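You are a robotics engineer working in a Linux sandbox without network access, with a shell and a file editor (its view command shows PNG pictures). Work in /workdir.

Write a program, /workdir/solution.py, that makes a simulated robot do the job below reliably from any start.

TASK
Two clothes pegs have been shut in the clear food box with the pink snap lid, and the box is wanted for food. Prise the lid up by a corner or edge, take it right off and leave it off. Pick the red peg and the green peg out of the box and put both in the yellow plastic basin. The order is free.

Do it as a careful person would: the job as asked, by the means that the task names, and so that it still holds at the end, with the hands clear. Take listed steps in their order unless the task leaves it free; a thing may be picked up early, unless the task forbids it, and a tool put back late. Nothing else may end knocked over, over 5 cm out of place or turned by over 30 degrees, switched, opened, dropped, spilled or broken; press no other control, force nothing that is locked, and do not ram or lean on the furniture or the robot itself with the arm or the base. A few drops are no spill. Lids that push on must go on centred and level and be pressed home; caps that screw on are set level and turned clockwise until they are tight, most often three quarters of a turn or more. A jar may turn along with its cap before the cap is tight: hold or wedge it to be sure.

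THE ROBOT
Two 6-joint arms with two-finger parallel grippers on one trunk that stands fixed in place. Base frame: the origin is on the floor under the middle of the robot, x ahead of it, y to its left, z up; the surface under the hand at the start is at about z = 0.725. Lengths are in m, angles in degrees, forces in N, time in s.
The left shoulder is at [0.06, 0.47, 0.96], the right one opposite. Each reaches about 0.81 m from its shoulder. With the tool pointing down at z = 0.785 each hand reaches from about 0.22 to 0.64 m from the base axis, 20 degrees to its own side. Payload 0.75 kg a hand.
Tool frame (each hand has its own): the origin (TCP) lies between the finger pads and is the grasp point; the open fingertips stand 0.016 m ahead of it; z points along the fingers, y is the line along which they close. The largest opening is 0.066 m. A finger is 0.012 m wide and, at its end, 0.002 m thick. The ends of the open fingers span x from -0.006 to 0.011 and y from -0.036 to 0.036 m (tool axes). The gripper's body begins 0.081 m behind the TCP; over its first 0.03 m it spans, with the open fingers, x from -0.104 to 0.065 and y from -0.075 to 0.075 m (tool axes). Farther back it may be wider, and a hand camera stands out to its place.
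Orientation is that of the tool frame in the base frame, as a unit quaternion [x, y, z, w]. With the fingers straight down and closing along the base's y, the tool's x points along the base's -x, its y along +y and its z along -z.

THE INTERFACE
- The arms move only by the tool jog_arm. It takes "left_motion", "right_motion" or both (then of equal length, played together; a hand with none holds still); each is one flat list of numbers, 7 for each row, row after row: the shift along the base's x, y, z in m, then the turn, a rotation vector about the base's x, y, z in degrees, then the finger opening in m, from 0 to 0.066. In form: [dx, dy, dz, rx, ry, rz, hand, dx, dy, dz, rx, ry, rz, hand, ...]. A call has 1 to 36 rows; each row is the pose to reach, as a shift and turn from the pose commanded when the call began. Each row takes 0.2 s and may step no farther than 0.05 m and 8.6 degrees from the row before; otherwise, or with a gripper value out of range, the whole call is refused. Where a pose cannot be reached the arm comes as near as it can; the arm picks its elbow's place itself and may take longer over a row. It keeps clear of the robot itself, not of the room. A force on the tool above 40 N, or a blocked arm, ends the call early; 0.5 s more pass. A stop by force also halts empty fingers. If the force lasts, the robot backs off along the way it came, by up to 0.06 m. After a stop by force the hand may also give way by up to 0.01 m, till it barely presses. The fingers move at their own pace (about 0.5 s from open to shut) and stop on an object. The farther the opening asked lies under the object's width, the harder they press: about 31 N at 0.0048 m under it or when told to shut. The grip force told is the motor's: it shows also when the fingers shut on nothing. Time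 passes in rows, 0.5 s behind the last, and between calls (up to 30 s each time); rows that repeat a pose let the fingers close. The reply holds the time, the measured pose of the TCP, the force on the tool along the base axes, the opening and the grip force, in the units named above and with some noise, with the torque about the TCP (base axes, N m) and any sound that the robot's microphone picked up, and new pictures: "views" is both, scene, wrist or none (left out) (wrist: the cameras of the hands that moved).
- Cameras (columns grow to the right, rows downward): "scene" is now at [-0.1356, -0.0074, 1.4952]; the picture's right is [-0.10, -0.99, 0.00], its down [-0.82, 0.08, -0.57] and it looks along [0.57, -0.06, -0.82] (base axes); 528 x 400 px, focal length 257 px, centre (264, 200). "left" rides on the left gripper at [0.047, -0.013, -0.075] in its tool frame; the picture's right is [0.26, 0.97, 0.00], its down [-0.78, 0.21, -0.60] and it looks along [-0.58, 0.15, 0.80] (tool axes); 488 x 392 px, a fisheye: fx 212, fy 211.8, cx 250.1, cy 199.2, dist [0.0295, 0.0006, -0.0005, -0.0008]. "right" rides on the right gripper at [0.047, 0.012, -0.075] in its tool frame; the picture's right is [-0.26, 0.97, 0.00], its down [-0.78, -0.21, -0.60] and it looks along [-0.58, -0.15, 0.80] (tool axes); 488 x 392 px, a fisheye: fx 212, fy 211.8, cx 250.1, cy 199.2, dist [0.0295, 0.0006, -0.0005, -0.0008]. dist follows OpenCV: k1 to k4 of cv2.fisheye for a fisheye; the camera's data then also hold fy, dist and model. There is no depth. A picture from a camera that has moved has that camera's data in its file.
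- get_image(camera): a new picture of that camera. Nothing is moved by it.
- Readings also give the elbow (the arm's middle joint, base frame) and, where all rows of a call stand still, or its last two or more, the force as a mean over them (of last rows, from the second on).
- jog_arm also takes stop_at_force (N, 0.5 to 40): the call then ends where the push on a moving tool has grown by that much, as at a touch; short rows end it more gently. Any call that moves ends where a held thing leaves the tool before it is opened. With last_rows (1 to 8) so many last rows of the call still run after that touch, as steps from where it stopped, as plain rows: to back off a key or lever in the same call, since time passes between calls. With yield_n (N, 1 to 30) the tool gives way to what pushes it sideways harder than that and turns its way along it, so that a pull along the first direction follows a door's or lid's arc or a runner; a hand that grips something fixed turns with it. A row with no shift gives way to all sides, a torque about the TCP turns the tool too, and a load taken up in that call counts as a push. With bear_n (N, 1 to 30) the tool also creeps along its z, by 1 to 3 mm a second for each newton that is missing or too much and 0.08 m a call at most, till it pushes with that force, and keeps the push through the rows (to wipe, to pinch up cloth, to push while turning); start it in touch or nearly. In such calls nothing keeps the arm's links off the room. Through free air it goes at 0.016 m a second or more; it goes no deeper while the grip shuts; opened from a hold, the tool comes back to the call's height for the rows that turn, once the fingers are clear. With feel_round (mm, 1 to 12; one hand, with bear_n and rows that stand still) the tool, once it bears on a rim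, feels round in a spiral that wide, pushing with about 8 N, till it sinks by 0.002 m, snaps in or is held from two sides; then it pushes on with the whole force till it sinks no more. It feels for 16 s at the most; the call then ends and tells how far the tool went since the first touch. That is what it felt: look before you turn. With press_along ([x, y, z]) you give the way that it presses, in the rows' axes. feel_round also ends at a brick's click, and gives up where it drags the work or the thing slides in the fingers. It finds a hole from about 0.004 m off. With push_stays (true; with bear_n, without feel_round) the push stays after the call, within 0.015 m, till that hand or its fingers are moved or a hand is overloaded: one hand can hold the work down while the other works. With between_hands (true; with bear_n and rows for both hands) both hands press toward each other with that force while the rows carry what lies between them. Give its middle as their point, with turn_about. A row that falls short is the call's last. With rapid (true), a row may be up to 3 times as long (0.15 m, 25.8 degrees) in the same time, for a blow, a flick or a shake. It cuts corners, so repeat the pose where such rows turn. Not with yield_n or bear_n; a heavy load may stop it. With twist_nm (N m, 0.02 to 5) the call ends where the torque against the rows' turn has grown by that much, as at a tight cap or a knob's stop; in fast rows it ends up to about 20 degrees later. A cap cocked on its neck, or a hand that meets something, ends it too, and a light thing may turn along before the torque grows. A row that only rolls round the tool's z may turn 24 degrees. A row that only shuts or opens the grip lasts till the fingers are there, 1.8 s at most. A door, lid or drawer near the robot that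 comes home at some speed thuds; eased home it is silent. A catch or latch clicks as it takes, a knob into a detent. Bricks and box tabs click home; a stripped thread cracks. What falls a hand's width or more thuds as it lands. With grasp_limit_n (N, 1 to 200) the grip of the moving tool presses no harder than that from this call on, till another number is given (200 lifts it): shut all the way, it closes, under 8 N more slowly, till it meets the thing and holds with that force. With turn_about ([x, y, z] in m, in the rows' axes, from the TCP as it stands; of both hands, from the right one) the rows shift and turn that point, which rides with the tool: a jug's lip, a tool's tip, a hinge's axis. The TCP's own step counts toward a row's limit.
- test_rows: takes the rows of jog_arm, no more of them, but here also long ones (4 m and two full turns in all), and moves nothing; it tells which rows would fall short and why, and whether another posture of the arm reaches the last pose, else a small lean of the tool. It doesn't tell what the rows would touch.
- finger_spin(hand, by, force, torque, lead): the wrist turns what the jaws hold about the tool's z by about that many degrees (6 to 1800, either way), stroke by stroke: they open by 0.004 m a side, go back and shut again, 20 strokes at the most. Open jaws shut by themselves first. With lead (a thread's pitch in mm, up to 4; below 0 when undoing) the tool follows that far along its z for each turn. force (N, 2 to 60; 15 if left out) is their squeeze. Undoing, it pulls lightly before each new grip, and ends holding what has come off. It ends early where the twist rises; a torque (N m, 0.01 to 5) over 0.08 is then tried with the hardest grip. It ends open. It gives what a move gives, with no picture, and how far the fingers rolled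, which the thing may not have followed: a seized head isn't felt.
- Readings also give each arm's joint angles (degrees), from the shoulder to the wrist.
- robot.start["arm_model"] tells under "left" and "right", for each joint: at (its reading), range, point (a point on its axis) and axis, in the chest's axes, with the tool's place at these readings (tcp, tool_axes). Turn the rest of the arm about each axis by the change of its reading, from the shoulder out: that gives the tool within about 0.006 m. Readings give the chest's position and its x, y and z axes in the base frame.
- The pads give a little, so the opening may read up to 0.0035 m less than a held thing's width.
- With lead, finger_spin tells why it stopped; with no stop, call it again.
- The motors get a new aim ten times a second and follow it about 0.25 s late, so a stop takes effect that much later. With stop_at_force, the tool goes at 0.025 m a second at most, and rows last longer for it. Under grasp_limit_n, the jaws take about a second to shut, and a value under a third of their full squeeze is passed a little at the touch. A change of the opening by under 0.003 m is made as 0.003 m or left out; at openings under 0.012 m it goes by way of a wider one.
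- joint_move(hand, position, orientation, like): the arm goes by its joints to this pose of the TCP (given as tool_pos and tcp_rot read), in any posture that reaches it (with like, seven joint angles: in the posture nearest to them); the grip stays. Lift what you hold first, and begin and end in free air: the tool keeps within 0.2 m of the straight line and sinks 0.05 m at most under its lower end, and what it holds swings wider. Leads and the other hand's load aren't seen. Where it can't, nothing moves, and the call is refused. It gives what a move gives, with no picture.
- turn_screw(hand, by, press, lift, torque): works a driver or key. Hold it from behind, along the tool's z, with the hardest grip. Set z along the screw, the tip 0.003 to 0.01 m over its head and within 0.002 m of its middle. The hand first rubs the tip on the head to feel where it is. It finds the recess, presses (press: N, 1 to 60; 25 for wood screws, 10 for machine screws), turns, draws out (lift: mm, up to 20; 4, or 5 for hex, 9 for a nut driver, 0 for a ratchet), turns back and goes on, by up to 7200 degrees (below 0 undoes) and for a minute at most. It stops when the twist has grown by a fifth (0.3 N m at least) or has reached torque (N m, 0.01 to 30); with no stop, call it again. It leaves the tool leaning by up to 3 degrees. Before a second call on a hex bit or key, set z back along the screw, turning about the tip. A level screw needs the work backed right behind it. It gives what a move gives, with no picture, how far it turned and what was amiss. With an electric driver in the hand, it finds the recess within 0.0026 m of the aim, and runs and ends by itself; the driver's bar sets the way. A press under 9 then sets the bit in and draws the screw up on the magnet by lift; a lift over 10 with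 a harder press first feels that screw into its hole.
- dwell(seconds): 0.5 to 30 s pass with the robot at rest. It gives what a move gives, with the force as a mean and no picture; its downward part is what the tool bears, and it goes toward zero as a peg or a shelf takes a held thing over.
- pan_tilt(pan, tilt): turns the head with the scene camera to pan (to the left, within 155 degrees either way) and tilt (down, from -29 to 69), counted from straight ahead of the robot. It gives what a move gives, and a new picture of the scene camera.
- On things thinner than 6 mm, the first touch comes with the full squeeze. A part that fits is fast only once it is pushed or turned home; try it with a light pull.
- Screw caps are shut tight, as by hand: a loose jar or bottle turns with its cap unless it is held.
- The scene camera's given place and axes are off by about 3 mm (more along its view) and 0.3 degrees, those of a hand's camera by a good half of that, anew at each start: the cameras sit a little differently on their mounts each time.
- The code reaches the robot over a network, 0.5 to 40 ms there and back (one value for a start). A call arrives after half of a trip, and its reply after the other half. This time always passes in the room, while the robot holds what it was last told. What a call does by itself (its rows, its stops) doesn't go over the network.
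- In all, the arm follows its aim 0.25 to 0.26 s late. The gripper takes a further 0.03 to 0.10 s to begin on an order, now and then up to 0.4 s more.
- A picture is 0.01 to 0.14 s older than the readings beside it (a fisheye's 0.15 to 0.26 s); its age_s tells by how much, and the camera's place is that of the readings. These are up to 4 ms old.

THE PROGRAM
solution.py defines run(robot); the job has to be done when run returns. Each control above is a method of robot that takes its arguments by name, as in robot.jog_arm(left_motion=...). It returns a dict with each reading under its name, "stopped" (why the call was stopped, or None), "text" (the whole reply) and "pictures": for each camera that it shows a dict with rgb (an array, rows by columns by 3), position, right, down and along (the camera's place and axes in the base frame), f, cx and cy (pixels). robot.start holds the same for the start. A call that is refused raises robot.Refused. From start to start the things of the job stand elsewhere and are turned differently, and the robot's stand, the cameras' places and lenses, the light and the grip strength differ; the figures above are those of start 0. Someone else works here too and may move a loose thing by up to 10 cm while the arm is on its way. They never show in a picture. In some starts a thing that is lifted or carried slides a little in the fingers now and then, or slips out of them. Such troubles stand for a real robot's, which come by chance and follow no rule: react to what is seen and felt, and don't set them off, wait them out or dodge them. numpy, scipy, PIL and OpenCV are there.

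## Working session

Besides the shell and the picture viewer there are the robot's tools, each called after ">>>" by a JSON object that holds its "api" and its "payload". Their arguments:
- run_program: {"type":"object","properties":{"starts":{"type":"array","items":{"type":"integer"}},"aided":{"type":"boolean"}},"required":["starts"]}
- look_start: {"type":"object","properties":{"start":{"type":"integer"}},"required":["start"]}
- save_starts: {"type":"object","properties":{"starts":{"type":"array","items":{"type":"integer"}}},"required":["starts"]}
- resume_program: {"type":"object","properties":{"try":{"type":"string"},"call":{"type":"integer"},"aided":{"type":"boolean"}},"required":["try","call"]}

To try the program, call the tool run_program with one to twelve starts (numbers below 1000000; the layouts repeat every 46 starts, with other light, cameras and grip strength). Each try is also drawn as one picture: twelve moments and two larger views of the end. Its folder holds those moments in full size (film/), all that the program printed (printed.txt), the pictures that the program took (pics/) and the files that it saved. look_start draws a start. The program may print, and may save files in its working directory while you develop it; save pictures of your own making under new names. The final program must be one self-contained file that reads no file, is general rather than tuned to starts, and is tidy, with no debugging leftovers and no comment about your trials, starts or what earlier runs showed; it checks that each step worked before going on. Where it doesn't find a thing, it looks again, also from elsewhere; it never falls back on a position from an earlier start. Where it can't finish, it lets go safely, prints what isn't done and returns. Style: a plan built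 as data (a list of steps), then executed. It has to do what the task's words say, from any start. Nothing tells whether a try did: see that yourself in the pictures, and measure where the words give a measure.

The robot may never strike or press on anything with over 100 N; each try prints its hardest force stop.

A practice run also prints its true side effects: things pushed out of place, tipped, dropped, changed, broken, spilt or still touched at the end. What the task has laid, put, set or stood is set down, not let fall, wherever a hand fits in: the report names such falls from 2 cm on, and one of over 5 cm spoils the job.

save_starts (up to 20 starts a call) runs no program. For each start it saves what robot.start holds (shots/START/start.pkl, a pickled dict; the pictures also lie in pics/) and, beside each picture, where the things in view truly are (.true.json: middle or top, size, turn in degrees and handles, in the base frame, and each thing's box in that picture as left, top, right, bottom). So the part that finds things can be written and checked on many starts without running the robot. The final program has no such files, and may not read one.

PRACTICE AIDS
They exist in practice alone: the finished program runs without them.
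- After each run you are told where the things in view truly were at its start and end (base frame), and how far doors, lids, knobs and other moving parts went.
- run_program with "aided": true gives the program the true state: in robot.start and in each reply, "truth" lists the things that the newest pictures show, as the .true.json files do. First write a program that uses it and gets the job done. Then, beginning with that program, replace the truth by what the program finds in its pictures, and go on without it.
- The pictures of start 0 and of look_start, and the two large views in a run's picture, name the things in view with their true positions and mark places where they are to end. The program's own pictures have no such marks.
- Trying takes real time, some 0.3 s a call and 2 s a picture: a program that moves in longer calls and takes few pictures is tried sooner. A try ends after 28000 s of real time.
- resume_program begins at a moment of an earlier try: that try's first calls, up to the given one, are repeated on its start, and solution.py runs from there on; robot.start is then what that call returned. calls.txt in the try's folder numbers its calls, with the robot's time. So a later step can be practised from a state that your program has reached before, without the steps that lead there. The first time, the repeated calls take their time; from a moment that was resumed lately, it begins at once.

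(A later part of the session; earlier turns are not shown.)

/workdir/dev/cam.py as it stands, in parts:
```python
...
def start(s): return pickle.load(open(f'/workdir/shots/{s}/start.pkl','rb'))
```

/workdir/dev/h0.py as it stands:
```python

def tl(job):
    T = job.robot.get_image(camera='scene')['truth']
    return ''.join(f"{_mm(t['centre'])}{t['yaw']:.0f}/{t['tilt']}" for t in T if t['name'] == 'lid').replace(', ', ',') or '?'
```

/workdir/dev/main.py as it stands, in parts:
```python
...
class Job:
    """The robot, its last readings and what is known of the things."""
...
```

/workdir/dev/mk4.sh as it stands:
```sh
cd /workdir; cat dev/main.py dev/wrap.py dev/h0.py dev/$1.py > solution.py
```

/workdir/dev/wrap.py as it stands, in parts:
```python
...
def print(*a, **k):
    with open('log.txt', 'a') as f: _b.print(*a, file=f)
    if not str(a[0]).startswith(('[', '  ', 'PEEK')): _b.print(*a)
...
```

```bash
cd /workdir && ls runs | tail -30; grep -n "" runs/049_start115/log.txt | sed -n '60,260p' | cut -c1-190
```

```text
042_start3
042_start36
043_start0
043_start1
043_start17
043_start36
043_start5
044_start1
044_start9
045_start0
045_start3
045_start5
046_start3
047_start3
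048_start0
048_start17
048_start28
048_start36
048_start44
048_start5
049_start100
049_start115
049_start119
049_start126
049_start129
049_start146
050_start126
051_start119
052_start119
052_start3
60:[62.1] lift_lid<remove_lid l [7, -29, -56] -> [589, 203, 826] F [-22, 3, 9] 0.0317 q   
61:[63.9] lift_lid<remove_lid l [1, -28, 1] -> [590, 175, 825] F [-21, 5, 8] 0.0317 q   
62:[64.8] lift_lid<remove_lid l [1, 0, 18] -> [591, 175, 826] F [6, -1, -6] 0.0317 q   
63:[65.8] lift_lid<remove_lid l [-2, 1, 2] -> [589, 175, 825] F [23, -3, -13] 0.0317 q   
64:[67.3] grip<lift_lid l [0, 0, 0] -> [589, 174, 827] F [15, -2, -4] 0.0093 q   
65:[69.5] slide<lift_lid l [0, 0, 60] -> [592, 174, 884] F [22, -3, -10] 0.0086 q   
66:[72.2] lay_lid<remove_lid l [-145, 199, 4] -> [450, 371, 900] F [14, 3, -8] 0.0086 q   
67:[74.9] lay_lid<remove_lid l [-3, 1, -112] -> [442, 374, 800] F [-6, -2, 4] 0.0086 q   
68:[75.9] lay_lid<remove_lid l [5, -1, -7] -> [446, 373, 793] F [-12, -2, 8] 0.0086 q   
69:[78.3] grip<lay_lid l [0, 0, 0] -> [447, 373, 793] F [-2, -1, 0] 0.0157 q   
70:[79.7] lay_lid<remove_lid l [3, -1, -6] -> [450, 374, 774] F [13, 4, -12] 0.0157 q   
71:[81.0] lay_lid<remove_lid l [-3, -2, -17] -> [445, 373, 756] F [13, 3, -12] 0.0157 q   
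72:[82.2] lay_lid<remove_lid l [2, -1, -8] -> [446, 372, 746] F [14, 4, -12] 0.016 q   
73:[84.4] grip<lay_lid l [0, 0, 0] -> [446, 372, 746] F [1, 0, 0] 0.0256 q   
74:[85.9] slide<lay_lid l [5, 32, 8] -> [445, 402, 750] F [-5, -2, -9] 0.0256 q   
75:[87.9] travel<park l [0, 0, 185] -> [452, 404, 935] F [-2, -1, -9] 0.0256 q   
76:[90.8] travel<park l JM -> [318, 569, 967] F [14, 4, 3] 0.0256 q [-21, -12, 118, 0, 76, -20]  
77:[91.8] travel<park l [-1, 1, 9] -> [317, 571, 976] F [13, 4, 3] 0.0256 q   
78:  PIC #8 scene 
79:   FIND #8 basin ([650, -168, 778], [-4.7, -0.1, 169.6], 'moved', [150, -168, 2]) 0.1
80:   FIND #8 lid ([433, 296, 747], [-0.7, 2.7, -1.3], 'moved', [-67, 296, -29]) 0.0
81:[95.2] travel<go_over l JM -> [559, 124, 921] F [-27, 18, -6] 0.0256 q [34, 46, 44, 0, 77, 95]  
82:[96.1] travel<go_over l [0, -2, -38] -> [560, 119, 889] F [5, -2, 6] 0.0256 q   
83:[97.1] look<pick_peg l [0, 0, 0] -> [560, 119, 887] F [5, -5, 7] 0.0256 q   
84:  PIC #9 left 
85:   FIND #9 green peg ([604, 123, 759], [0.5, 0.3, 0.7], 'moved', [18, 20, -13]) 0.3
86:   FIND #9 red peg ([577, 101, 766], [0.4, 0.3, 1.6], 'moved', [-27, -22, 6]) 0.2
87:[101.0] pick_peg<move_peg l [32, 19, -64] -> [586, 135, 844] F [-2, 1, 5] 0.0256 q   
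88:[101.9] pick_peg<move_peg l [11, 2, -15] -> [586, 135, 842] F [-6, 3, 3] 0.0256 q   
89:[102.9] pick_peg<move_peg l [11, 1, -13] -> [587, 136, 841] F [8, -6, 5] 0.0256 q   
90:[103.8] look<pick_peg l [0, 0, 0] -> [588, 136, 841] F [0, -1, 4] 0.0256 q   
91:  PIC #10 left 
92:   FIND #10 green peg ([603, 121, 765], [-0.7, 0.2, 1.7], 'moved', [-2, -2, 5]) 0.4
93:   FIND #10 red peg ([579, 96, 748], [0.2, 0.5, 1.9], 'moved', [2, -5, -18]) 0.4
94:[105.6] pick_peg<move_peg l [26, -15, -55] -> [588, 136, 841] F [-19, 10, 1] 0.0256 q   
95:[106.6] pick_peg<move_peg l [25, -12, -58] -> [590, 136, 841] F [-6, 4, 4] 0.0256 q   
96:[107.5] pick_peg<move_peg l [22, -12, -58] -> [591, 137, 841] F [-9, 5, 4] 0.0256 q   
97:[108.5] look<pick_peg l [0, 0, 0] -> [591, 137, 840] F [-8, 4, 3] 0.0256 q   
98:  PIC #11 left 
99:   FIND #11 green peg ([602, 121, 765], [-1.1, 0.2, 1.4], 'moved', [-1, 0, 1]) 0.2
100:   FIND #11 red peg ([578, 94, 741], [0.1, 0.4, 1.9], 'moved', [-1, -3, -7]) 0.2
101:[109.9] pick_peg<move_peg l [10, -14, -56] -> [592, 136, 840] F [4, -4, 5] 0.0256 q   
102:[110.9] pick_peg<move_peg l [10, -13, -56] -> [593, 136, 838] F [-3, 1, 5] 0.0256 q   
103:[111.8] pick_peg<move_peg l [9, -14, -54] -> [593, 138, 835] F [-6, 3, 2] 0.0256 q   
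104:[112.8] sink<pick_peg l [15, -20, -80] -> [595, 138, 835] F [2, -2, 5] 0.0256 q   
105:[114.1] slide<sink l [1, 0, 102] -> [592, 141, 902] F [-3, 0, -9] 0.0256 q   
106:[115.7] grip<pick_peg l [0, 0, 0] -> [593, 141, 905] F [3, -1, -7] 0.0 q   
107:[117.7] grip<pick_peg l [0, 0, 0] -> [593, 141, 906] F [-20, 12, -4] 0.0259 q   
108:put the green peg in the basin: the fingers did not get the green peg
109:[120.9] travel<park l JM -> [319, 569, 967] F [14, 4, 1] 0.0259 q [-21, -12, 118, 0, 75, -21]  
110:[121.9] travel<park l [-2, 0, 11] -> [317, 570, 977] F [14, 4, 2] 0.0259 q   
111:  PIC #12 scene 
112:   FIND #12 basin ([649, -168, 778], [-4.8, 0.1, 169.5], 'moved', [149, -168, 2]) 0.1
113:   FIND #12 lid ([433, 296, 747], [-0.9, 2.6, -1.4], 'moved', [-67, 296, -29]) 0.0
114:[125.1] travel<go_over l JM -> [567, 144, 920] F [-24, 15, -5] 0.0259 q [32, 42, 51, 0, 70, 34]  
115:[126.3] travel<go_over l [1, -1, -46] -> [572, 141, 882] F [5, -3, 6] 0.0259 q   
116:[127.2] look<pick_peg l [0, 0, 0] -> [571, 141, 879] F [3, -2, 6] 0.0259 q   
117:  PIC #13 left 
118:   FIND #13 green peg ([607, 120, 759], [-0.2, 0.6, 1.9], 'moved', [5, -1, -6]) 0.2
119:   FIND #13 red peg ([580, 98, 762], [-1.2, 0.3, 2.0], 'moved', [-27, -21, 3]) 0.1
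120:[129.3] pick_peg<move_peg l [24, 1, -58] -> [596, 139, 823] F [4, -2, 6] 0.0259 q   
121:[130.2] pick_peg<move_peg l [3, -2, 4] -> [595, 140, 820] F [-23, 13, 1] 0.0259 q   
122:[131.2] pick_peg<move_peg l [3, -3, 7] -> [598, 138, 825] F [-22, 14, 0] 0.0259 q   
123:[132.2] look<pick_peg l [0, 0, 0] -> [598, 138, 826] F [-22, 13, 0] 0.0259 q   
124:  PIC #14 left 
125:   FIND #14 green peg ([606, 120, 764], [-2.1, 1.0, 1.3], 'moved', [-1, 0, 5]) 0.3
126:   FIND #14 red peg ([580, 98, 764], [-2.4, 0.6, 1.6], 'moved', [1, 0, 2]) 0.4
127:[137.9] pick_peg<move_peg l [14, -15, -46] -> [615, 125, 792] F [-15, 8, 3] 0.0259 q   
128:[138.8] pick_peg<move_peg l [6, -4, 10] -> [616, 125, 793] F [5, -3, -3] 0.0259 q   
129:[139.8] pick_peg<move_peg l [0, -1, -11] -> [617, 125, 793] F [-1, 1, -3] 0.0259 q   
130:[140.7] look<pick_peg l [0, 0, 0] -> [617, 126, 794] F [-1, 0, -4] 0.0259 q   
131:  PIC #15 left 
132:   FIND #15 green peg ([604, 121, 762], [-0.1, 0.4, 1.6], 'moved', [-2, 1, -1]) 0.5
133:   FIND #15 red peg ([578, 99, 764], [-2.4, 0.6, 2.4], 'moved', [-2, 1, 0]) 0.4
134:[142.7] pick_peg<move_peg l [-3, -1, -14] -> [618, 126, 795] F [-1, -1, -4] 0.0259 q   
135:[143.8] pick_peg<move_peg l [-3, -2, -14] -> [619, 127, 795] F [12, -8, -1] 0.0259 q   
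136:[144.8] pick_peg<move_peg l [-5, -2, -15] -> [620, 127, 795] F [6, -5, -2] 0.0259 q   
137:[145.8] sink<pick_peg l [-1, -5, -62] -> [622, 127, 795] F [7, -5, 5] 0.0259 q   
138:[146.9] slide<sink l [3, -2, 67] -> [619, 129, 825] F [-4, 1, -9] 0.0259 q   
139:[148.4] grip<pick_peg l [0, 0, 0] -> [620, 129, 826] F [4, -2, -8] 0.0 q   
140:[150.4] grip<pick_peg l [0, 0, 0] -> [620, 129, 827] F [6, -4, -7] 0.0259 q   
141:put the green peg in the basin: the fingers did not get the green peg
142:[152.1] regroup<<module> l [-14, 14, 46] -> [610, 140, 879] F [22, -14, -3] 0.0259 q   
143:[153.4] travel<park l [2, -1, 58] -> [616, 138, 953] F [-14, 8, -6] 0.0259 q   
144:[156.7] travel<park l JM -> [318, 570, 967] F [15, 5, 2] 0.0259 q [-21, -12, 118, 0, 76, -21]  
145:[157.6] travel<park l [-2, 0, 10] -> [317, 570, 976] F [13, 4, 2] 0.0259 q   
146:  PIC #16 scene 
147:   FIND #16 basin ([650, -168, 778], [-4.7, -0.1, 169.5], 'moved', [150, -168, 2]) 0.1
148:   FIND #16 lid ([433, 296, 748], [-0.8, 2.8, -1.5], 'moved', [-67, 296, -28]) 0.1
149:[160.9] travel<go_over l JM -> [569, 145, 920] F [-23, 16, -4] 0.0259 q [32, 42, 50, 0, 71, 34]  
150:[162.1] travel<go_over l [0, -2, -51] -> [573, 142, 876] F [5, -2, 5] 0.0259 q   
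151:[163.0] look<pick_peg l [0, 0, 0] -> [572, 142, 874] F [6, -3, 6] 0.0259 q   
152:  PIC #17 left 
153:   FIND #17 green peg ([607, 120, 760], [-0.4, 0.5, 1.6], 'moved', [3, -1, -2]) 0.2
154:   FIND #17 red peg ([580, 99, 762], [-1.1, 0.4, 1.6], 'moved', [-27, -21, 2]) 0.1
155:[165.0] pick_peg<move_peg l [23, 1, -51] -> [594, 139, 823] F [-4, 0, 4] 0.0259 q   
156:[165.9] pick_peg<move_peg l [5, -1, 6] -> [598, 139, 823] F [-11, 6, 2] 0.0259 q   
157:[166.9] pick_peg<move_peg l [3, -3, 24] -> [600, 139, 827] F [-9, 5, -6] 0.0259 q   
158:[167.8] look<pick_peg l [0, 0, 0] -> [600, 138, 828] F [-3, 2, -6] 0.0259 q   
159:  PIC #18 left 
160:   FIND #18 green peg ([606, 120, 764], [-1.1, 0.6, 1.1], 'moved', [-1, 0, 4]) 0.4
161:   FIND #18 red peg ([580, 99, 764], [-3.1, 0.9, 1.3], 'moved', [0, 0, 2]) 0.3
162:[173.6] pick_peg<move_peg l [8, -12, -67] -> [613, 129, 793] F [-31, 18, 2] 0.0259 q   
163:[174.5] pick_peg<move_peg l [3, -4, -11] -> [613, 128, 793] F [-9, 5, 4] 0.0259 q   
164:[175.5] pick_peg<move_peg l [3, -4, -11] -> [614, 129, 793] F [-28, 18, 2] 0.0259 q   
165:[176.4] look<pick_peg l [0, 0, 0] -> [614, 129, 793] F [-16, 9, 2] 0.0259 q   
166:  PIC #19 left 
167:   FIND #19 green peg ([605, 121, 756], [0.0, -0.1, 1.3], 'moved', [-1, 1, -8]) 0.4
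168:   FIND #19 red peg ([576, 98, 751], [-0.1, 0.0, 1.8], 'moved', [-4, -1, -13]) 0.1
169:[177.9] pick_peg<move_peg l [-2, -3, -19] -> [615, 130, 793] F [-3, 2, 3] 0.0259 q   
170:[178.8] pick_peg<move_peg l [-3, -4, -19] -> [615, 131, 792] F [-31, 20, 2] 0.0259 q   
171:[179.8] pick_peg<move_peg l [-4, -5, -18] -> [617, 131, 789] F [15, -9, 2] 0.0259 q   
172:[180.8] sink<pick_peg l [-4, -6, -67] -> [614, 133, 777] F [3, -4, 7] 0.0259 q   
173:[181.9] slide<sink l [6, -4, 59] -> [612, 135, 797] F [4, -2, -7] 0.0259 q   
174:[183.4] grip<pick_peg l [0, 0, 0] -> [612, 135, 799] F [15, -9, -6] 0.0 q   
175:[185.0] grip<pick_peg l [0, 0, 0] -> [612, 135, 799] F [-6, 1, -7] 0.0259 q   
176:put the green peg in the basin: the fingers did not get the green peg
177:[186.6] regroup<<module> l [-13, 8, 47] -> [604, 141, 849] F [24, -15, -4] 0.0259 q   
178:[188.0] travel<park l [1, 0, 64] -> [608, 139, 941] F [-3, 2, 2] 0.0259 q   
179:[191.2] travel<park l JM -> [318, 570, 967] F [13, 4, 4] 0.0259 q [-21, -12, 118, 0, 76, -21]  
180:[192.2] travel<park l [-1, 0, 11] -> [317, 570, 976] F [9, 3, -2] 0.0259 q   
181:  PIC #20 scene 
182:   FIND #20 basin ([649, -168, 778], [-4.7, 0.3, 172.0], 'moved', [149, -168, 2]) 0.0
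183:   FIND #20 lid ([433, 296, 747], [-0.6, 2.8, -1.3], 'moved', [-67, 296, -29]) 0.0
184:[195.4] travel<go_over l JM -> [570, 145, 920] F [-24, 16, -4] 0.0259 q [32, 43, 50, 0, 71, 33]  
185:[196.8] travel<go_over l [0, -2, -57] -> [572, 143, 868] F [8, -4, 6] 0.0259 q   
186:[197.7] look<pick_peg l [0, 0, 0] -> [572, 143, 867] F [-8, 6, 2] 0.0259 q   
187:  PIC #21 left 
188:   FIND #21 green peg ([610, 127, 759], [-0.5, 0.5, 5.9], 'moved', [5, 6, 3]) 0.3
189:   FIND #21 red peg ([585, 104, 761], [-1.2, 0.2, 6.2], 'moved', [-25, -24, 2]) 0.2
190:[204.3] pick_peg<move_peg l [27, 3, -40] -> [601, 146, 825] F [-23, 13, 2] 0.0259 q   
191:[205.3] pick_peg<move_peg l [3, -2, 10] -> [605, 144, 818] F [22, -14, -2] 0.0259 q   
192:[206.3] pick_peg<move_peg l [-1, 0, 11] -> [605, 144, 823] F [24, -15, -4] 0.0259 q   
193:[207.2] look<pick_peg l [0, 0, 0] -> [605, 144, 823] F [22, -13, -5] 0.0259 q   
194:  PIC #22 left 
195:   FIND #22 green peg ([605, 127, 763], [-2.3, 0.2, 6.3], 'moved', [-5, -1, 4]) 0.3
196:   FIND #22 red peg ([583, 104, 767], [-2.0, 0.1, 6.1], 'moved', [-2, 1, 6]) 0.3
197:[209.2] pick_peg<move_peg l [8, -11, -60] -> [613, 135, 785] F [-24, 15, 3] 0.0259 q   
198:[210.2] pick_peg<move_peg l [4, 0, -4] -> [617, 132, 782] F [-26, 15, 3] 0.0259 q   
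199:[211.1] look<pick_peg l [0, 0, 0] -> [617, 132, 782] F [-24, 14, 3] 0.0259 q   
200:  PIC #23 left 
201:   FIND #23 green peg ([607, 126, 762], [-3.1, 0.3, 6.5], 'moved', [2, -1, -1]) 0.4
202:   FIND #23 red peg ([586, 106, 770], [-2.4, 0.0, 6.6], 'moved', [3, 2, 4]) 0.3
203:[212.9] pick_peg<move_peg l [1, 1, -1] -> [618, 132, 781] F [-22, 12, 2] 0.0259 q   
204:[214.8] sink<pick_peg l [8, -4, -29] -> [629, 127, 768] F [-25, 15, 12] 0.0259 q   
205:[215.7] slide<sink l [5, -3, 39] -> [626, 129, 768] F [4, -2, -6] 0.0259 q   
206:[217.3] grip<pick_peg l [0, 0, 0] -> [627, 129, 769] F [29, -17, 0] 0.0128 q   
207:[219.2] pick_peg<move_peg l [-29, 17, 79] -> [603, 144, 849] F [25, -15, -4] 0.0128 q   
208:[222.2] carry<put_on_table l [-223, -143, -3] -> [378, 4, 867] F [-16, 26, -3] 0.0128 q   
209:[224.5] set_down<put_on_table l [-1, 1, -108] -> [374, 2, 765] F [4, -6, 6] 0.0128 q   
210:[225.4] set_down<put_on_table l [2, 3, -5] -> [376, 5, 759] F [3, -6, 5] 0.0128 q   
211:[227.4] sink<set_down l [0, -3, -32] -> [378, 1, 733] F [-4, 3, 12] 0.0128 q   
212:[228.3] slide<sink l [4, -6, 29] -> [378, 2, 733] F [15, -24, -7] 0.0128 q   
213:[230.7] grip<set_down l [0, 0, 0] -> [378, 1, 733] F [-3, 3, 0] 0.0237 q   
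214:[232.3] set_down<put_on_table l [-2, 3, 22] -> [373, 9, 747] F [-2, 4, -8] 0.0237 q   
215:[233.6] set_down<put_on_table l [3, -4, 94] -> [380, 0, 840] F [-2, 2, -8] 0.0237 q   
216:[235.1] travel<park l [-10, 15, 94] -> [373, 12, 935] F [-2, 2, -9] 0.0237 q   
217:[237.3] travel<park l JM -> [318, 570, 968] F [13, 4, 4] 0.0237 q [-21, -12, 118, 0, 76, -22]  
218:[238.3] travel<park l [-2, 0, 10] -> [317, 570, 977] F [12, 4, 2] 0.0237 q   
219:[240.6] travel<go_over r JM -> [350, -22, 921] F [-16, -24, -6] 0.0659 q [57, 40, 52, 0, 89, 46]  
220:[241.7] travel<go_over r [11, 20, -60] -> [358, -5, 861] F [-15, -24, -1] 0.0259 q   
221:[242.7] look<pick_peg r [0, 0, 0] -> [358, -5, 861] F [-15, -22, 0] 0.0259 q   
222:  PIC #24 right 
223:   FIND #24 green peg ([367, -5, 726], [0.3, 0.1, 11.5], 'moved', [6, -3, -17]) 0.2
224:   FIND #24 red peg None 0.0
225:[244.7] pick_peg<move_peg r [15, -3, -63] -> [374, -3, 804] F [6, 7, 6] 0.0259 q   
226:[245.6] pick_peg<move_peg r [0, 0, -2] -> [373, -6, 797] F [-17, -26, 0] 0.0259 q   
227:[246.6] pick_peg<move_peg r [3, 6, 23] -> [375, -4, 800] F [-7, -10, -6] 0.0259 q   
228:[247.5] look<pick_peg r [0, 0, 0] -> [375, -4, 800] F [-4, -5, -6] 0.0259 q   
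229:  PIC #25 right 
230:   FIND #25 green peg ([367, -4, 728], [-1.2, 0.3, 11.3], 'moved', [0, 1, 1]) 0.5
231:   FIND #25 red peg None 0.0
232:[249.6] pick_peg<move_peg r [-6, -6, -73] -> [373, -4, 750] F [4, 6, 4] 0.0259 q   
233:[250.6] pick_peg<move_peg r [1, 1, -3] -> [371, -5, 743] F [-17, -24, 2] 0.0259 q   
234:[251.5] pick_peg<move_peg r [6, 8, 24] -> [372, -5, 744] F [-4, -6, -7] 0.0259 q   
235:[252.5] look<pick_peg r [0, 0, 0] -> [373, -5, 745] F [-5, -5, -7] 0.0259 q   
236:  PIC #26 right 
237:   FIND #26 green peg ([368, -4, 728], [-1.9, 0.6, 11.2], 'moved', [1, 0, 0]) 0.3
238:   FIND #26 red peg None 0.0
239:[253.8] pick_peg<move_peg r [2, 2, 3] -> [374, -3, 747] F [1, 2, -6] 0.0259 q   
240:[255.5] sink<pick_peg r [-4, -6, -48] -> [375, -3, 725] F [-8, -13, 7] 0.0262 q   
241:[256.4] slide<sink r [4, 6, 27] -> [377, -2, 727] F [0, 3, -8] 0.0259 q   
242:[258.0] grip<pick_peg r [0, 0, 0] -> [377, -2, 727] F [7, 12, -1] 0.0125 q   
243:[259.9] pick_peg<move_peg r [1, 1, 88] -> [379, 1, 811] F [-3, -5, -9] 0.0125 q   
244:[261.1] slide<carry r [2, 2, 60] -> [382, 6, 871] F [-4, -6, -9] 0.0125 q   
245:[264.2] carry<put_in_basin r [216, -203, -3] -> [603, -190, 883] F [0, 1, -1] 0.0125 q   
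246:[265.2] carry<put_in_basin r [-1, -4, -26] -> [606, -193, 874] F [5, 2, 5] 0.0125 q   
247:[266.1] look<see_basin r [0, 0, 0] -> [606, -193, 873] F [4, 0, 6] 0.0125 q   
248:  PIC #27 right 
249:   FIND #27 basin ([642, -172, 790], [1.4, -0.2, 172.0], 'moved', [-7, -4, 12]) 0.0
250:[267.2] carry<put_in_basin r [10, 5, -10] -> [612, -190, 858] F [-23, -13, -1] 0.0125 q   
251:[268.5] put_in_basin<move_peg r [11, 19, -39] -> [622, -173, 819] F [-26, -14, 0] 0.0125 q   
252:[269.5] look<see_basin r [0, 0, 0] -> [623, -172, 819] F [-25, -14, -1] 0.0125 q   
253:  PIC #28 right 
254:   FIND #28 basin ([645, -169, 786], [1.2, -0.1, 172.0], 'moved', [2, 2, -4]) 0.0
255:[271.4] set_down<put_in_basin r [19, 13, -50] -> [641, -161, 767] F [-28, -16, 5] 0.0125 q   
256:[273.3] sink<set_down r [9, 5, -33] -> [654, -154, 739] F [-30, -17, 6] 0.0125 q   
257:[274.2] slide<sink r [3, 2, 25] -> [650, -154, 741] F [-12, -7, -3] 0.0125 q   
258:[275.8] grip<set_down r [0, 0, 0] -> [651, -154, 742] F [18, 9, -4] 0.0246 q   
259:[276.9] set_down<put_in_basin r [-8, -4, 25] -> [649, -156, 743] F [-28, -15, 4] 0.0246 q   stopped in row 3 (right hand): the force on the tool passed its limit at 40 N (the readings ar
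260:put the green peg in the basin: stopped in row 3 (right hand): the force on the tool passed its limit at 40 N (the readings are from after the stop); the commanded pose is now the measur
```

```bash
cd /workdir && ls runs/049_start115 | head -80 | tr '\n' ' '; sed -n 60,100p runs/049_start115/calls.txt | cut -c1-260; grep -n "" runs/049_start115/log.txt | sed -n '260,330p' | cut -c1-190
```

```text
calls.txt film film.png finds.pkl log.txt p01.pkl p02.pkl p03.pkl p04.pkl p05.pkl p06.pkl p07.pkl p08.pkl p09.pkl p10.pkl p11.pkl p12.pkl p13.pkl p14.pkl p15.pkl p16.pkl p17.pkl p18.pkl p19.pkl p20.pkl p21.pkl p22.pkl p23.pkl p24.pkl p25.pkl p26.pkl p27.pkl p28.pkl p29.pkl p30.pkl p31.pkl p32.pkl p33.pkl p34.pkl p35.pkl p36.pkl p37.pkl p38.pkl p39.pkl p40.pkl pics printed.txt solution.py 60 87.9 s jog_arm
61 90.8 s joint_move
62 91.8 s jog_arm
63 92.8 s pan_tilt
64 95.2 s joint_move
65 96.1 s jog_arm
66 97.1 s jog_arm
67 97.1 s get_image
68 101.0 s jog_arm
69 101.9 s jog_arm
70 102.9 s jog_arm
71 103.8 s jog_arm
72 103.9 s get_image
73 105.6 s jog_arm
74 106.6 s jog_arm
75 107.5 s jog_arm
76 108.5 s jog_arm
77 108.5 s get_image
78 109.9 s jog_arm
79 110.9 s jog_arm
80 111.8 s jog_arm
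81 112.8 s jog_arm
82 114.1 s jog_arm
83 115.7 s jog_arm
84 117.7 s jog_arm
85 120.9 s joint_move
86 121.9 s jog_arm
87 122.9 s pan_tilt
88 125.1 s joint_move
89 126.3 s jog_arm
90 127.2 s jog_arm
91 127.3 s get_image
92 129.3 s jog_arm
93 130.2 s jog_arm
94 131.2 s jog_arm
95 132.2 s jog_arm
96 132.2 s get_image
97 137.9 s jog_arm
98 138.8 s jog_arm
99 139.8 s jog_arm
100 140.7 s jog_arm
260:put the green peg in the basin: stopped in row 3 (right hand): the force on the tool passed its limit at 40 N (the readings are from after the stop); the commanded pose is now the measur
261:[278.3] regroup<<module> r [-16, -8, 48] -> [640, -160, 745] F [-22, -11, 5] 0.0246 q   stopped in row 5 (right hand): the force on the tool passed its limit at 40 N (the readings are fr
262:put the green peg in the basin: stopped in row 5 (right hand): the force on the tool passed its limit at 40 N (the readings are from after the stop); the commanded pose is now the measur
263:[279.8] regroup<<module> r [-15, -8, 49] -> [623, -170, 771] F [30, 15, -5] 0.0246 q   
264:[281.0] regroup<<module> r [2, 2, 21] -> [627, -168, 790] F [22, 12, -6] 0.0246 q   
265:[282.9] travel<park r [-16, -8, 144] -> [616, -173, 932] F [-7, -3, -10] 0.0246 q   
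266:[285.2] travel<park r JM -> [319, -570, 968] F [13, -4, 2] 0.0246 q [-21, -12, 118, 0, 75, -21]  
267:[286.1] travel<park r [-3, 1, 10] -> [315, -569, 978] F [13, -5, 3] 0.0246 q   
268:  PIC #29 scene 
269:   FIND #29 basin ([644, -165, 778], [-5.9, 0.6, 171.4], 'moved', [144, -165, 2]) 0.1
270:   FIND #29 lid ([433, 295, 748], [-0.8, 2.8, -1.2], 'moved', [-67, 295, -28]) 0.1
271:[289.5] travel<go_over r JM -> [599, -190, 920] F [-22, -12, -4] 0.0246 q [27, 40, 56, 0, 65, 87]  
272:[290.6] travel<go_over r [0, 2, -75] -> [601, -188, 853] F [6, 3, 6] 0.0659 q   
273:[291.6] look<see_basin r [0, 0, 0] -> [601, -188, 852] F [6, 3, 5] 0.0659 q   
274:  PIC #30 right 
275:   FIND #30 basin ([641, -167, 790], [0.7, -0.8, 171.5], 'moved', [-3, -2, 11]) 0.0
276:[293.0] travel<park r [0, 0, 100] -> [601, -186, 919] F [-4, -3, -9] 0.0659 q   
277:[295.2] travel<park r JM -> [320, -570, 968] F [12, -4, 1] 0.0659 q [-21, -12, 118, 0, 75, -20]  
278:[296.1] travel<park r [-3, 0, 9] -> [315, -570, 978] F [12, -4, 3] 0.0659 q   
279:[298.4] travel<go_over l JM -> [559, 124, 922] F [-27, 18, -7] 0.0237 q [34, 46, 43, 0, 77, 95]  
280:[299.3] travel<go_over l [2, -3, -18] -> [561, 120, 888] F [22, -15, 2] 0.0266 q   
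281:[300.3] look<pick_peg l [0, 0, 0] -> [561, 119, 887] F [24, -16, 1] 0.0266 q   
282:  PIC #31 left 
283:   FIND #31 red peg ([589, 104, 765], [0.5, 0.4, 3.6], 'moved', [2, 2, -7]) 0.3
284:   FIND #31 green peg None 0.0
285:[303.1] pick_peg<move_peg l [10, 2, -74] -> [568, 121, 832] F [-5, 2, 4] 0.0266 q   
286:[304.1] pick_peg<move_peg l [9, -5, 23] -> [576, 120, 833] F [19, -12, -1] 0.0266 q   
287:[305.0] pick_peg<move_peg l [-1, -2, 3] -> [576, 120, 833] F [19, -12, -3] 0.0266 q   
288:[306.0] look<pick_peg l [0, 0, 0] -> [575, 119, 834] F [17, -10, -2] 0.0266 q   
289:  PIC #32 left 
290:   FIND #32 red peg ([598, 102, 755], [-0.2, 0.3, 4.3], 'moved', [10, -2, -10]) 0.2
291:   FIND #32 green peg None 0.0
292:[308.0] pick_peg<move_peg l [21, -7, -80] -> [595, 109, 773] F [-25, 16, 4] 0.0266 q   
293:[308.9] pick_peg<move_peg l [3, -1, 0] -> [600, 108, 773] F [-26, 18, 3] 0.0266 q   
294:[309.9] look<pick_peg l [0, 0, 0] -> [600, 108, 773] F [-27, 17, 3] 0.0266 q   
295:  PIC #33 left 
296:   FIND #33 red peg ([602, 103, 758], [-1.3, -0.4, 4.2], 'moved', [4, 1, 3]) 0.4
297:   FIND #33 green peg None 0.0
298:[311.2] pick_peg<move_peg l [2, 1, 3] -> [601, 108, 776] F [-27, 16, 2] 0.0266 q   
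299:[313.0] sink<pick_peg l [8, -5, -28] -> [615, 100, 768] F [-27, 17, 13] 0.0266 q   
300:[314.1] slide<sink l [5, -3, 45] -> [612, 103, 769] F [23, -16, -8] 0.0266 q   
301:[315.7] grip<pick_peg l [0, 0, 0] -> [610, 104, 769] F [17, -10, 0] 0.0128 q   
302:[317.6] pick_peg<move_peg l [-28, 19, 77] -> [589, 119, 847] F [26, -18, -4] 0.0128 q   
303:[320.6] carry<put_on_table l [-218, -124, 17] -> [369, 1, 889] F [-16, 26, -4] 0.0128 q   
304:[321.8] carry<put_on_table l [-3, 0, -29] -> [363, 1, 861] F [-15, 21, -1] 0.0128 q   
305:[323.9] set_down<put_on_table l [2, 2, -104] -> [365, 1, 761] F [3, -6, 4] 0.0128 q   
306:[326.1] sink<set_down l [0, 1, -36] -> [365, -1, 729] F [2, -6, 9] 0.0125 q   
307:[327.0] slide<sink l [4, -6, 25] -> [365, 0, 729] F [2, -4, -5] 0.0125 q   
308:[329.0] grip<set_down l [0, 0, 0] -> [365, 0, 729] F [4, -6, 0] 0.0243 q   
309:[330.5] set_down<put_on_table l [0, 1, 25] -> [363, 5, 745] F [5, -8, -8] 0.0243 q   
310:[331.9] set_down<put_on_table l [2, -3, 92] -> [368, -2, 832] F [-2, 3, -8] 0.0243 q   
311:[333.2] travel<park l [-10, 15, 101] -> [363, 8, 939] F [-2, 2, -9] 0.0243 q   
312:[335.5] travel<park l JM -> [318, 569, 967] F [14, 5, 4] 0.0243 q [-21, -12, 118, 0, 76, -20]  
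313:[336.4] travel<park l [-2, 0, 9] -> [317, 570, 976] F [13, 3, 4] 0.0243 q   
314:[338.7] travel<go_over r JM -> [349, -22, 922] F [-16, -23, -6] 0.0659 q [57, 40, 52, 0, 88, 50]  
315:[340.3] travel<go_over r [11, 20, -67] -> [357, -4, 856] F [-14, -23, -2] 0.0259 q   
316:[341.2] look<pick_peg r [0, 0, 0] -> [357, -3, 855] F [-15, -23, 0] 0.0259 q   
317:  PIC #34 right 
318:   FIND #34 red peg ([353, -7, 725], [0.0, 0.1, 6.4], 'moved', [-6, -6, -11]) 0.2
319:   FIND #34 green peg None 0.0
320:[343.0] pick_peg<move_peg r [3, -7, -59] -> [361, -5, 801] F [3, 7, 5] 0.0259 q   
321:[343.9] pick_peg<move_peg r [-1, -2, -1] -> [361, -7, 798] F [6, 8, 5] 0.0259 q   
322:[344.9] look<pick_peg r [0, 0, 0] -> [360, -8, 797] F [2, 4, 4] 0.0259 q   
323:  PIC #35 right 
324:   FIND #35 red peg ([354, -7, 726], [-1.3, 0.3, 6.1], 'moved', [0, 0, 2]) 0.2
325:   FIND #35 green peg None 0.0
326:[346.7] pick_peg<move_peg r [0, 2, -51] -> [359, -11, 744] F [-13, -20, 5] 0.0259 q   
327:[347.6] pick_peg<move_peg r [5, 9, 20] -> [360, -6, 744] F [2, 2, -5] 0.0259 q   
328:[348.6] pick_peg<move_peg r [-2, -3, 0] -> [361, -7, 743] F [0, -1, -6] 0.0259 q   
329:[349.5] look<pick_peg r [0, 0, 0] -> [361, -7, 744] F [2, 3, -6] 0.0259 q   
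330:  PIC #36 right 
```

```bash
cd /workdir && cat > dev/h9.py <<'EOF'

def run(robot):
    job = Job(robot)
    a = job.left
    a.opening = 0.026
    _b.print(robot.start['text'][:1500])
    _b.print(a.angles, a.tool)
    r = robot.test_rows(left_motion=[0.026,-0.015,-0.055,0,0,0,0.026])
    _b.print(r['text'])
    r = robot.jog_arm(left_motion=[0.005,-0.003,-0.01,0,0,0,0.026, 0.01,-0.006,-0.02,0,0,0,0.026])
    _b.print(r['text']); _b.print(r.keys())
EOF
sh dev/mk4.sh h9
```

```text
(no output)
```

>>> {"api": "resume_program", "payload": {"try": "049_start115", "call": 73}}

```text
start 115: the program ran to its end; ended at 107 s after 2 calls; force stops 0; side effects: none; picture: runs/053_start115/film.png
truly, at the start (base frame, m): food box middle [0.582, 0.1, 0.789], turned 90.0 degrees; plastic basin middle [0.651, -0.167, 0.751], turned 65.0 degrees; lid middle [0.582, 0.1, 0.816], turned 90.0 degrees; round chopping board middle [0.602, 0.1, 0.742], turned 90.0 degrees
truly, at the end (base frame, m): food box middle [0.588, 0.098, 0.789], turned 91.0 degrees; plastic basin middle [0.651, -0.167, 0.751], turned 65.0 degrees; round chopping board middle [0.602, 0.1, 0.742], turned 90.0 degrees; lid middle [0.442, 0.301, 0.73], turned 89.0 degrees; tea cup middle [0.551, -0.569, 0.781], turned 90.0 degrees; tea cup middle [0.558, -0.645, 0.781], turned 90.0 degrees; tea cup middle [0.622, -0.648, 0.781], turned 90.0 degrees; garlic clove middle [0.535, -0.77, 0.732], turned 111.0 degrees; teapot lid middle [0.718, -0.616, 0.888], turned -120.0 degrees; garlic clove middle [0.576, -0.772, 0.732], turned 161.0 degrees; tea tray middle [0.665, -0.5, 0.742], turned 87.0 degrees; stone pestle middle [0.634, -0.799, 0.8], turned 90.0 degrees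; teapot middle [0.719, -0.613, 0.818], turned -120.0 degrees
truly, parts that move: clothes peg jaw turns from 0 (shut) to 26 (open) degrees: -0 at the start, -0 to -0 on the way, -0 at the end
clock: 105.6
left_tool_pos: [0.5812, 0.1413, 0.8547]
left_tcp_rot: [0.941, -0.296, 0.151, 0.06]
left_wrist_force: [-19.6, 11.5, 1.7]
left_torque: [0.25, 0.26, -0.04]
left_opening: 0.0256
left_grasp_force: 0.1
left_joint angles: [31.4, 47.8, 0.0, 56.5, 2.9, 57.3, 175.3]
left_elbow: [0.2841, 0.3331, 1.1178]
left hand out of reach, approached as far as the arm can: row 2 (row 2: joint 6 at its end (1 is at the shoulder); short by 0.009 m and 5.0 degrees)
right_tool_pos: [0.3163, -0.5692, 0.9954]
right_tcp_rot: [-0.002, 1.0, -0.004, 0.004]
right_wrist_force: [1.1, -0.9, -2.7]
right_torque: [-0.13, -0.18, -0.01]
right_opening: 0.0659
right_grasp_force: 0.0
right_joint angles: [-20.9, -14.8, 0.0, 118.3, -0.3, 75.9, -21.1]
right_elbow: [0.042, -0.463, 1.265]
left joints allow a turn about the tool's z of: [350.0, 0.0]
chest position: [0.0, 0.0, 0.9601]
chest axes: [[1.0, 0.0, 0.0], [0.0, 1.0, 0.0], [0.0, 0.0, 1.0]]
head pan, tilt: [8.0, 52.0]
[ 31.4  47.8  56.5   2.9  57.3 175.3] Pose(position=array([0.581, 0.141, 0.855]), rotation=array([[ 0.779, -0.575,  0.249],
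       [-0.539, -0.817, -0.202],
       [ 0.32 ,  0.024, -0.947]]))
every row is in reach
clock: 106.6
left_tool_pos: [0.5901, 0.1359, 0.8339]
left_tcp_rot: [0.942, -0.296, 0.149, 0.059]
left_wrist_force: [-25.0, 15.3, 2.3]
left_torque: [0.25, 0.29, -0.03]
left_opening: 0.0256
left_grasp_force: 0.1
left_joint angles: [31.5, 52.0, 0.0, 52.4, 2.9, 57.3, 175.3]
left_elbow: [0.293, 0.328, 1.0981]
right_tool_pos: [0.3163, -0.5692, 0.9955]
right_tcp_rot: [-0.002, 1.0, -0.004, 0.004]
right_wrist_force: [1.8, 0.1, -2.8]
right_torque: [-0.1, -0.14, 0.0]
right_opening: 0.0659
right_grasp_force: 0.1
right_joint angles: [-20.9, -14.8, 0.0, 118.3, -0.3, 75.9, -21.1]
right_elbow: [0.042, -0.463, 1.265]
left joints allow a turn about the tool's z of: [350.0, 0.0]
chest position: [0.0, 0.0, 0.9601]
chest axes: [[1.0, 0.0, 0.0], [0.0, 1.0, 0.0], [0.0, 0.0, 1.0]]
head pan, tilt: [8.0, 52.0]
dict_keys(['stopped', 'text', 'clock', 'left_tool_pos', 'left_tcp_rot', 'left_wrist_force', 'left_torque', 'left_opening', 'left_grasp_force', 'left_joint angles', 'left_elbow', 'right_tool_pos', 'right_tcp_rot', 'right_wrist_force', 'right_torque', 'right_opening', 'right_grasp_force', 'right_joint angles', 'right_elbow', "left joints allow a turn about the tool's z of", 'chest position', 'chest axes', 'head pan, tilt', 'pictures'])
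```

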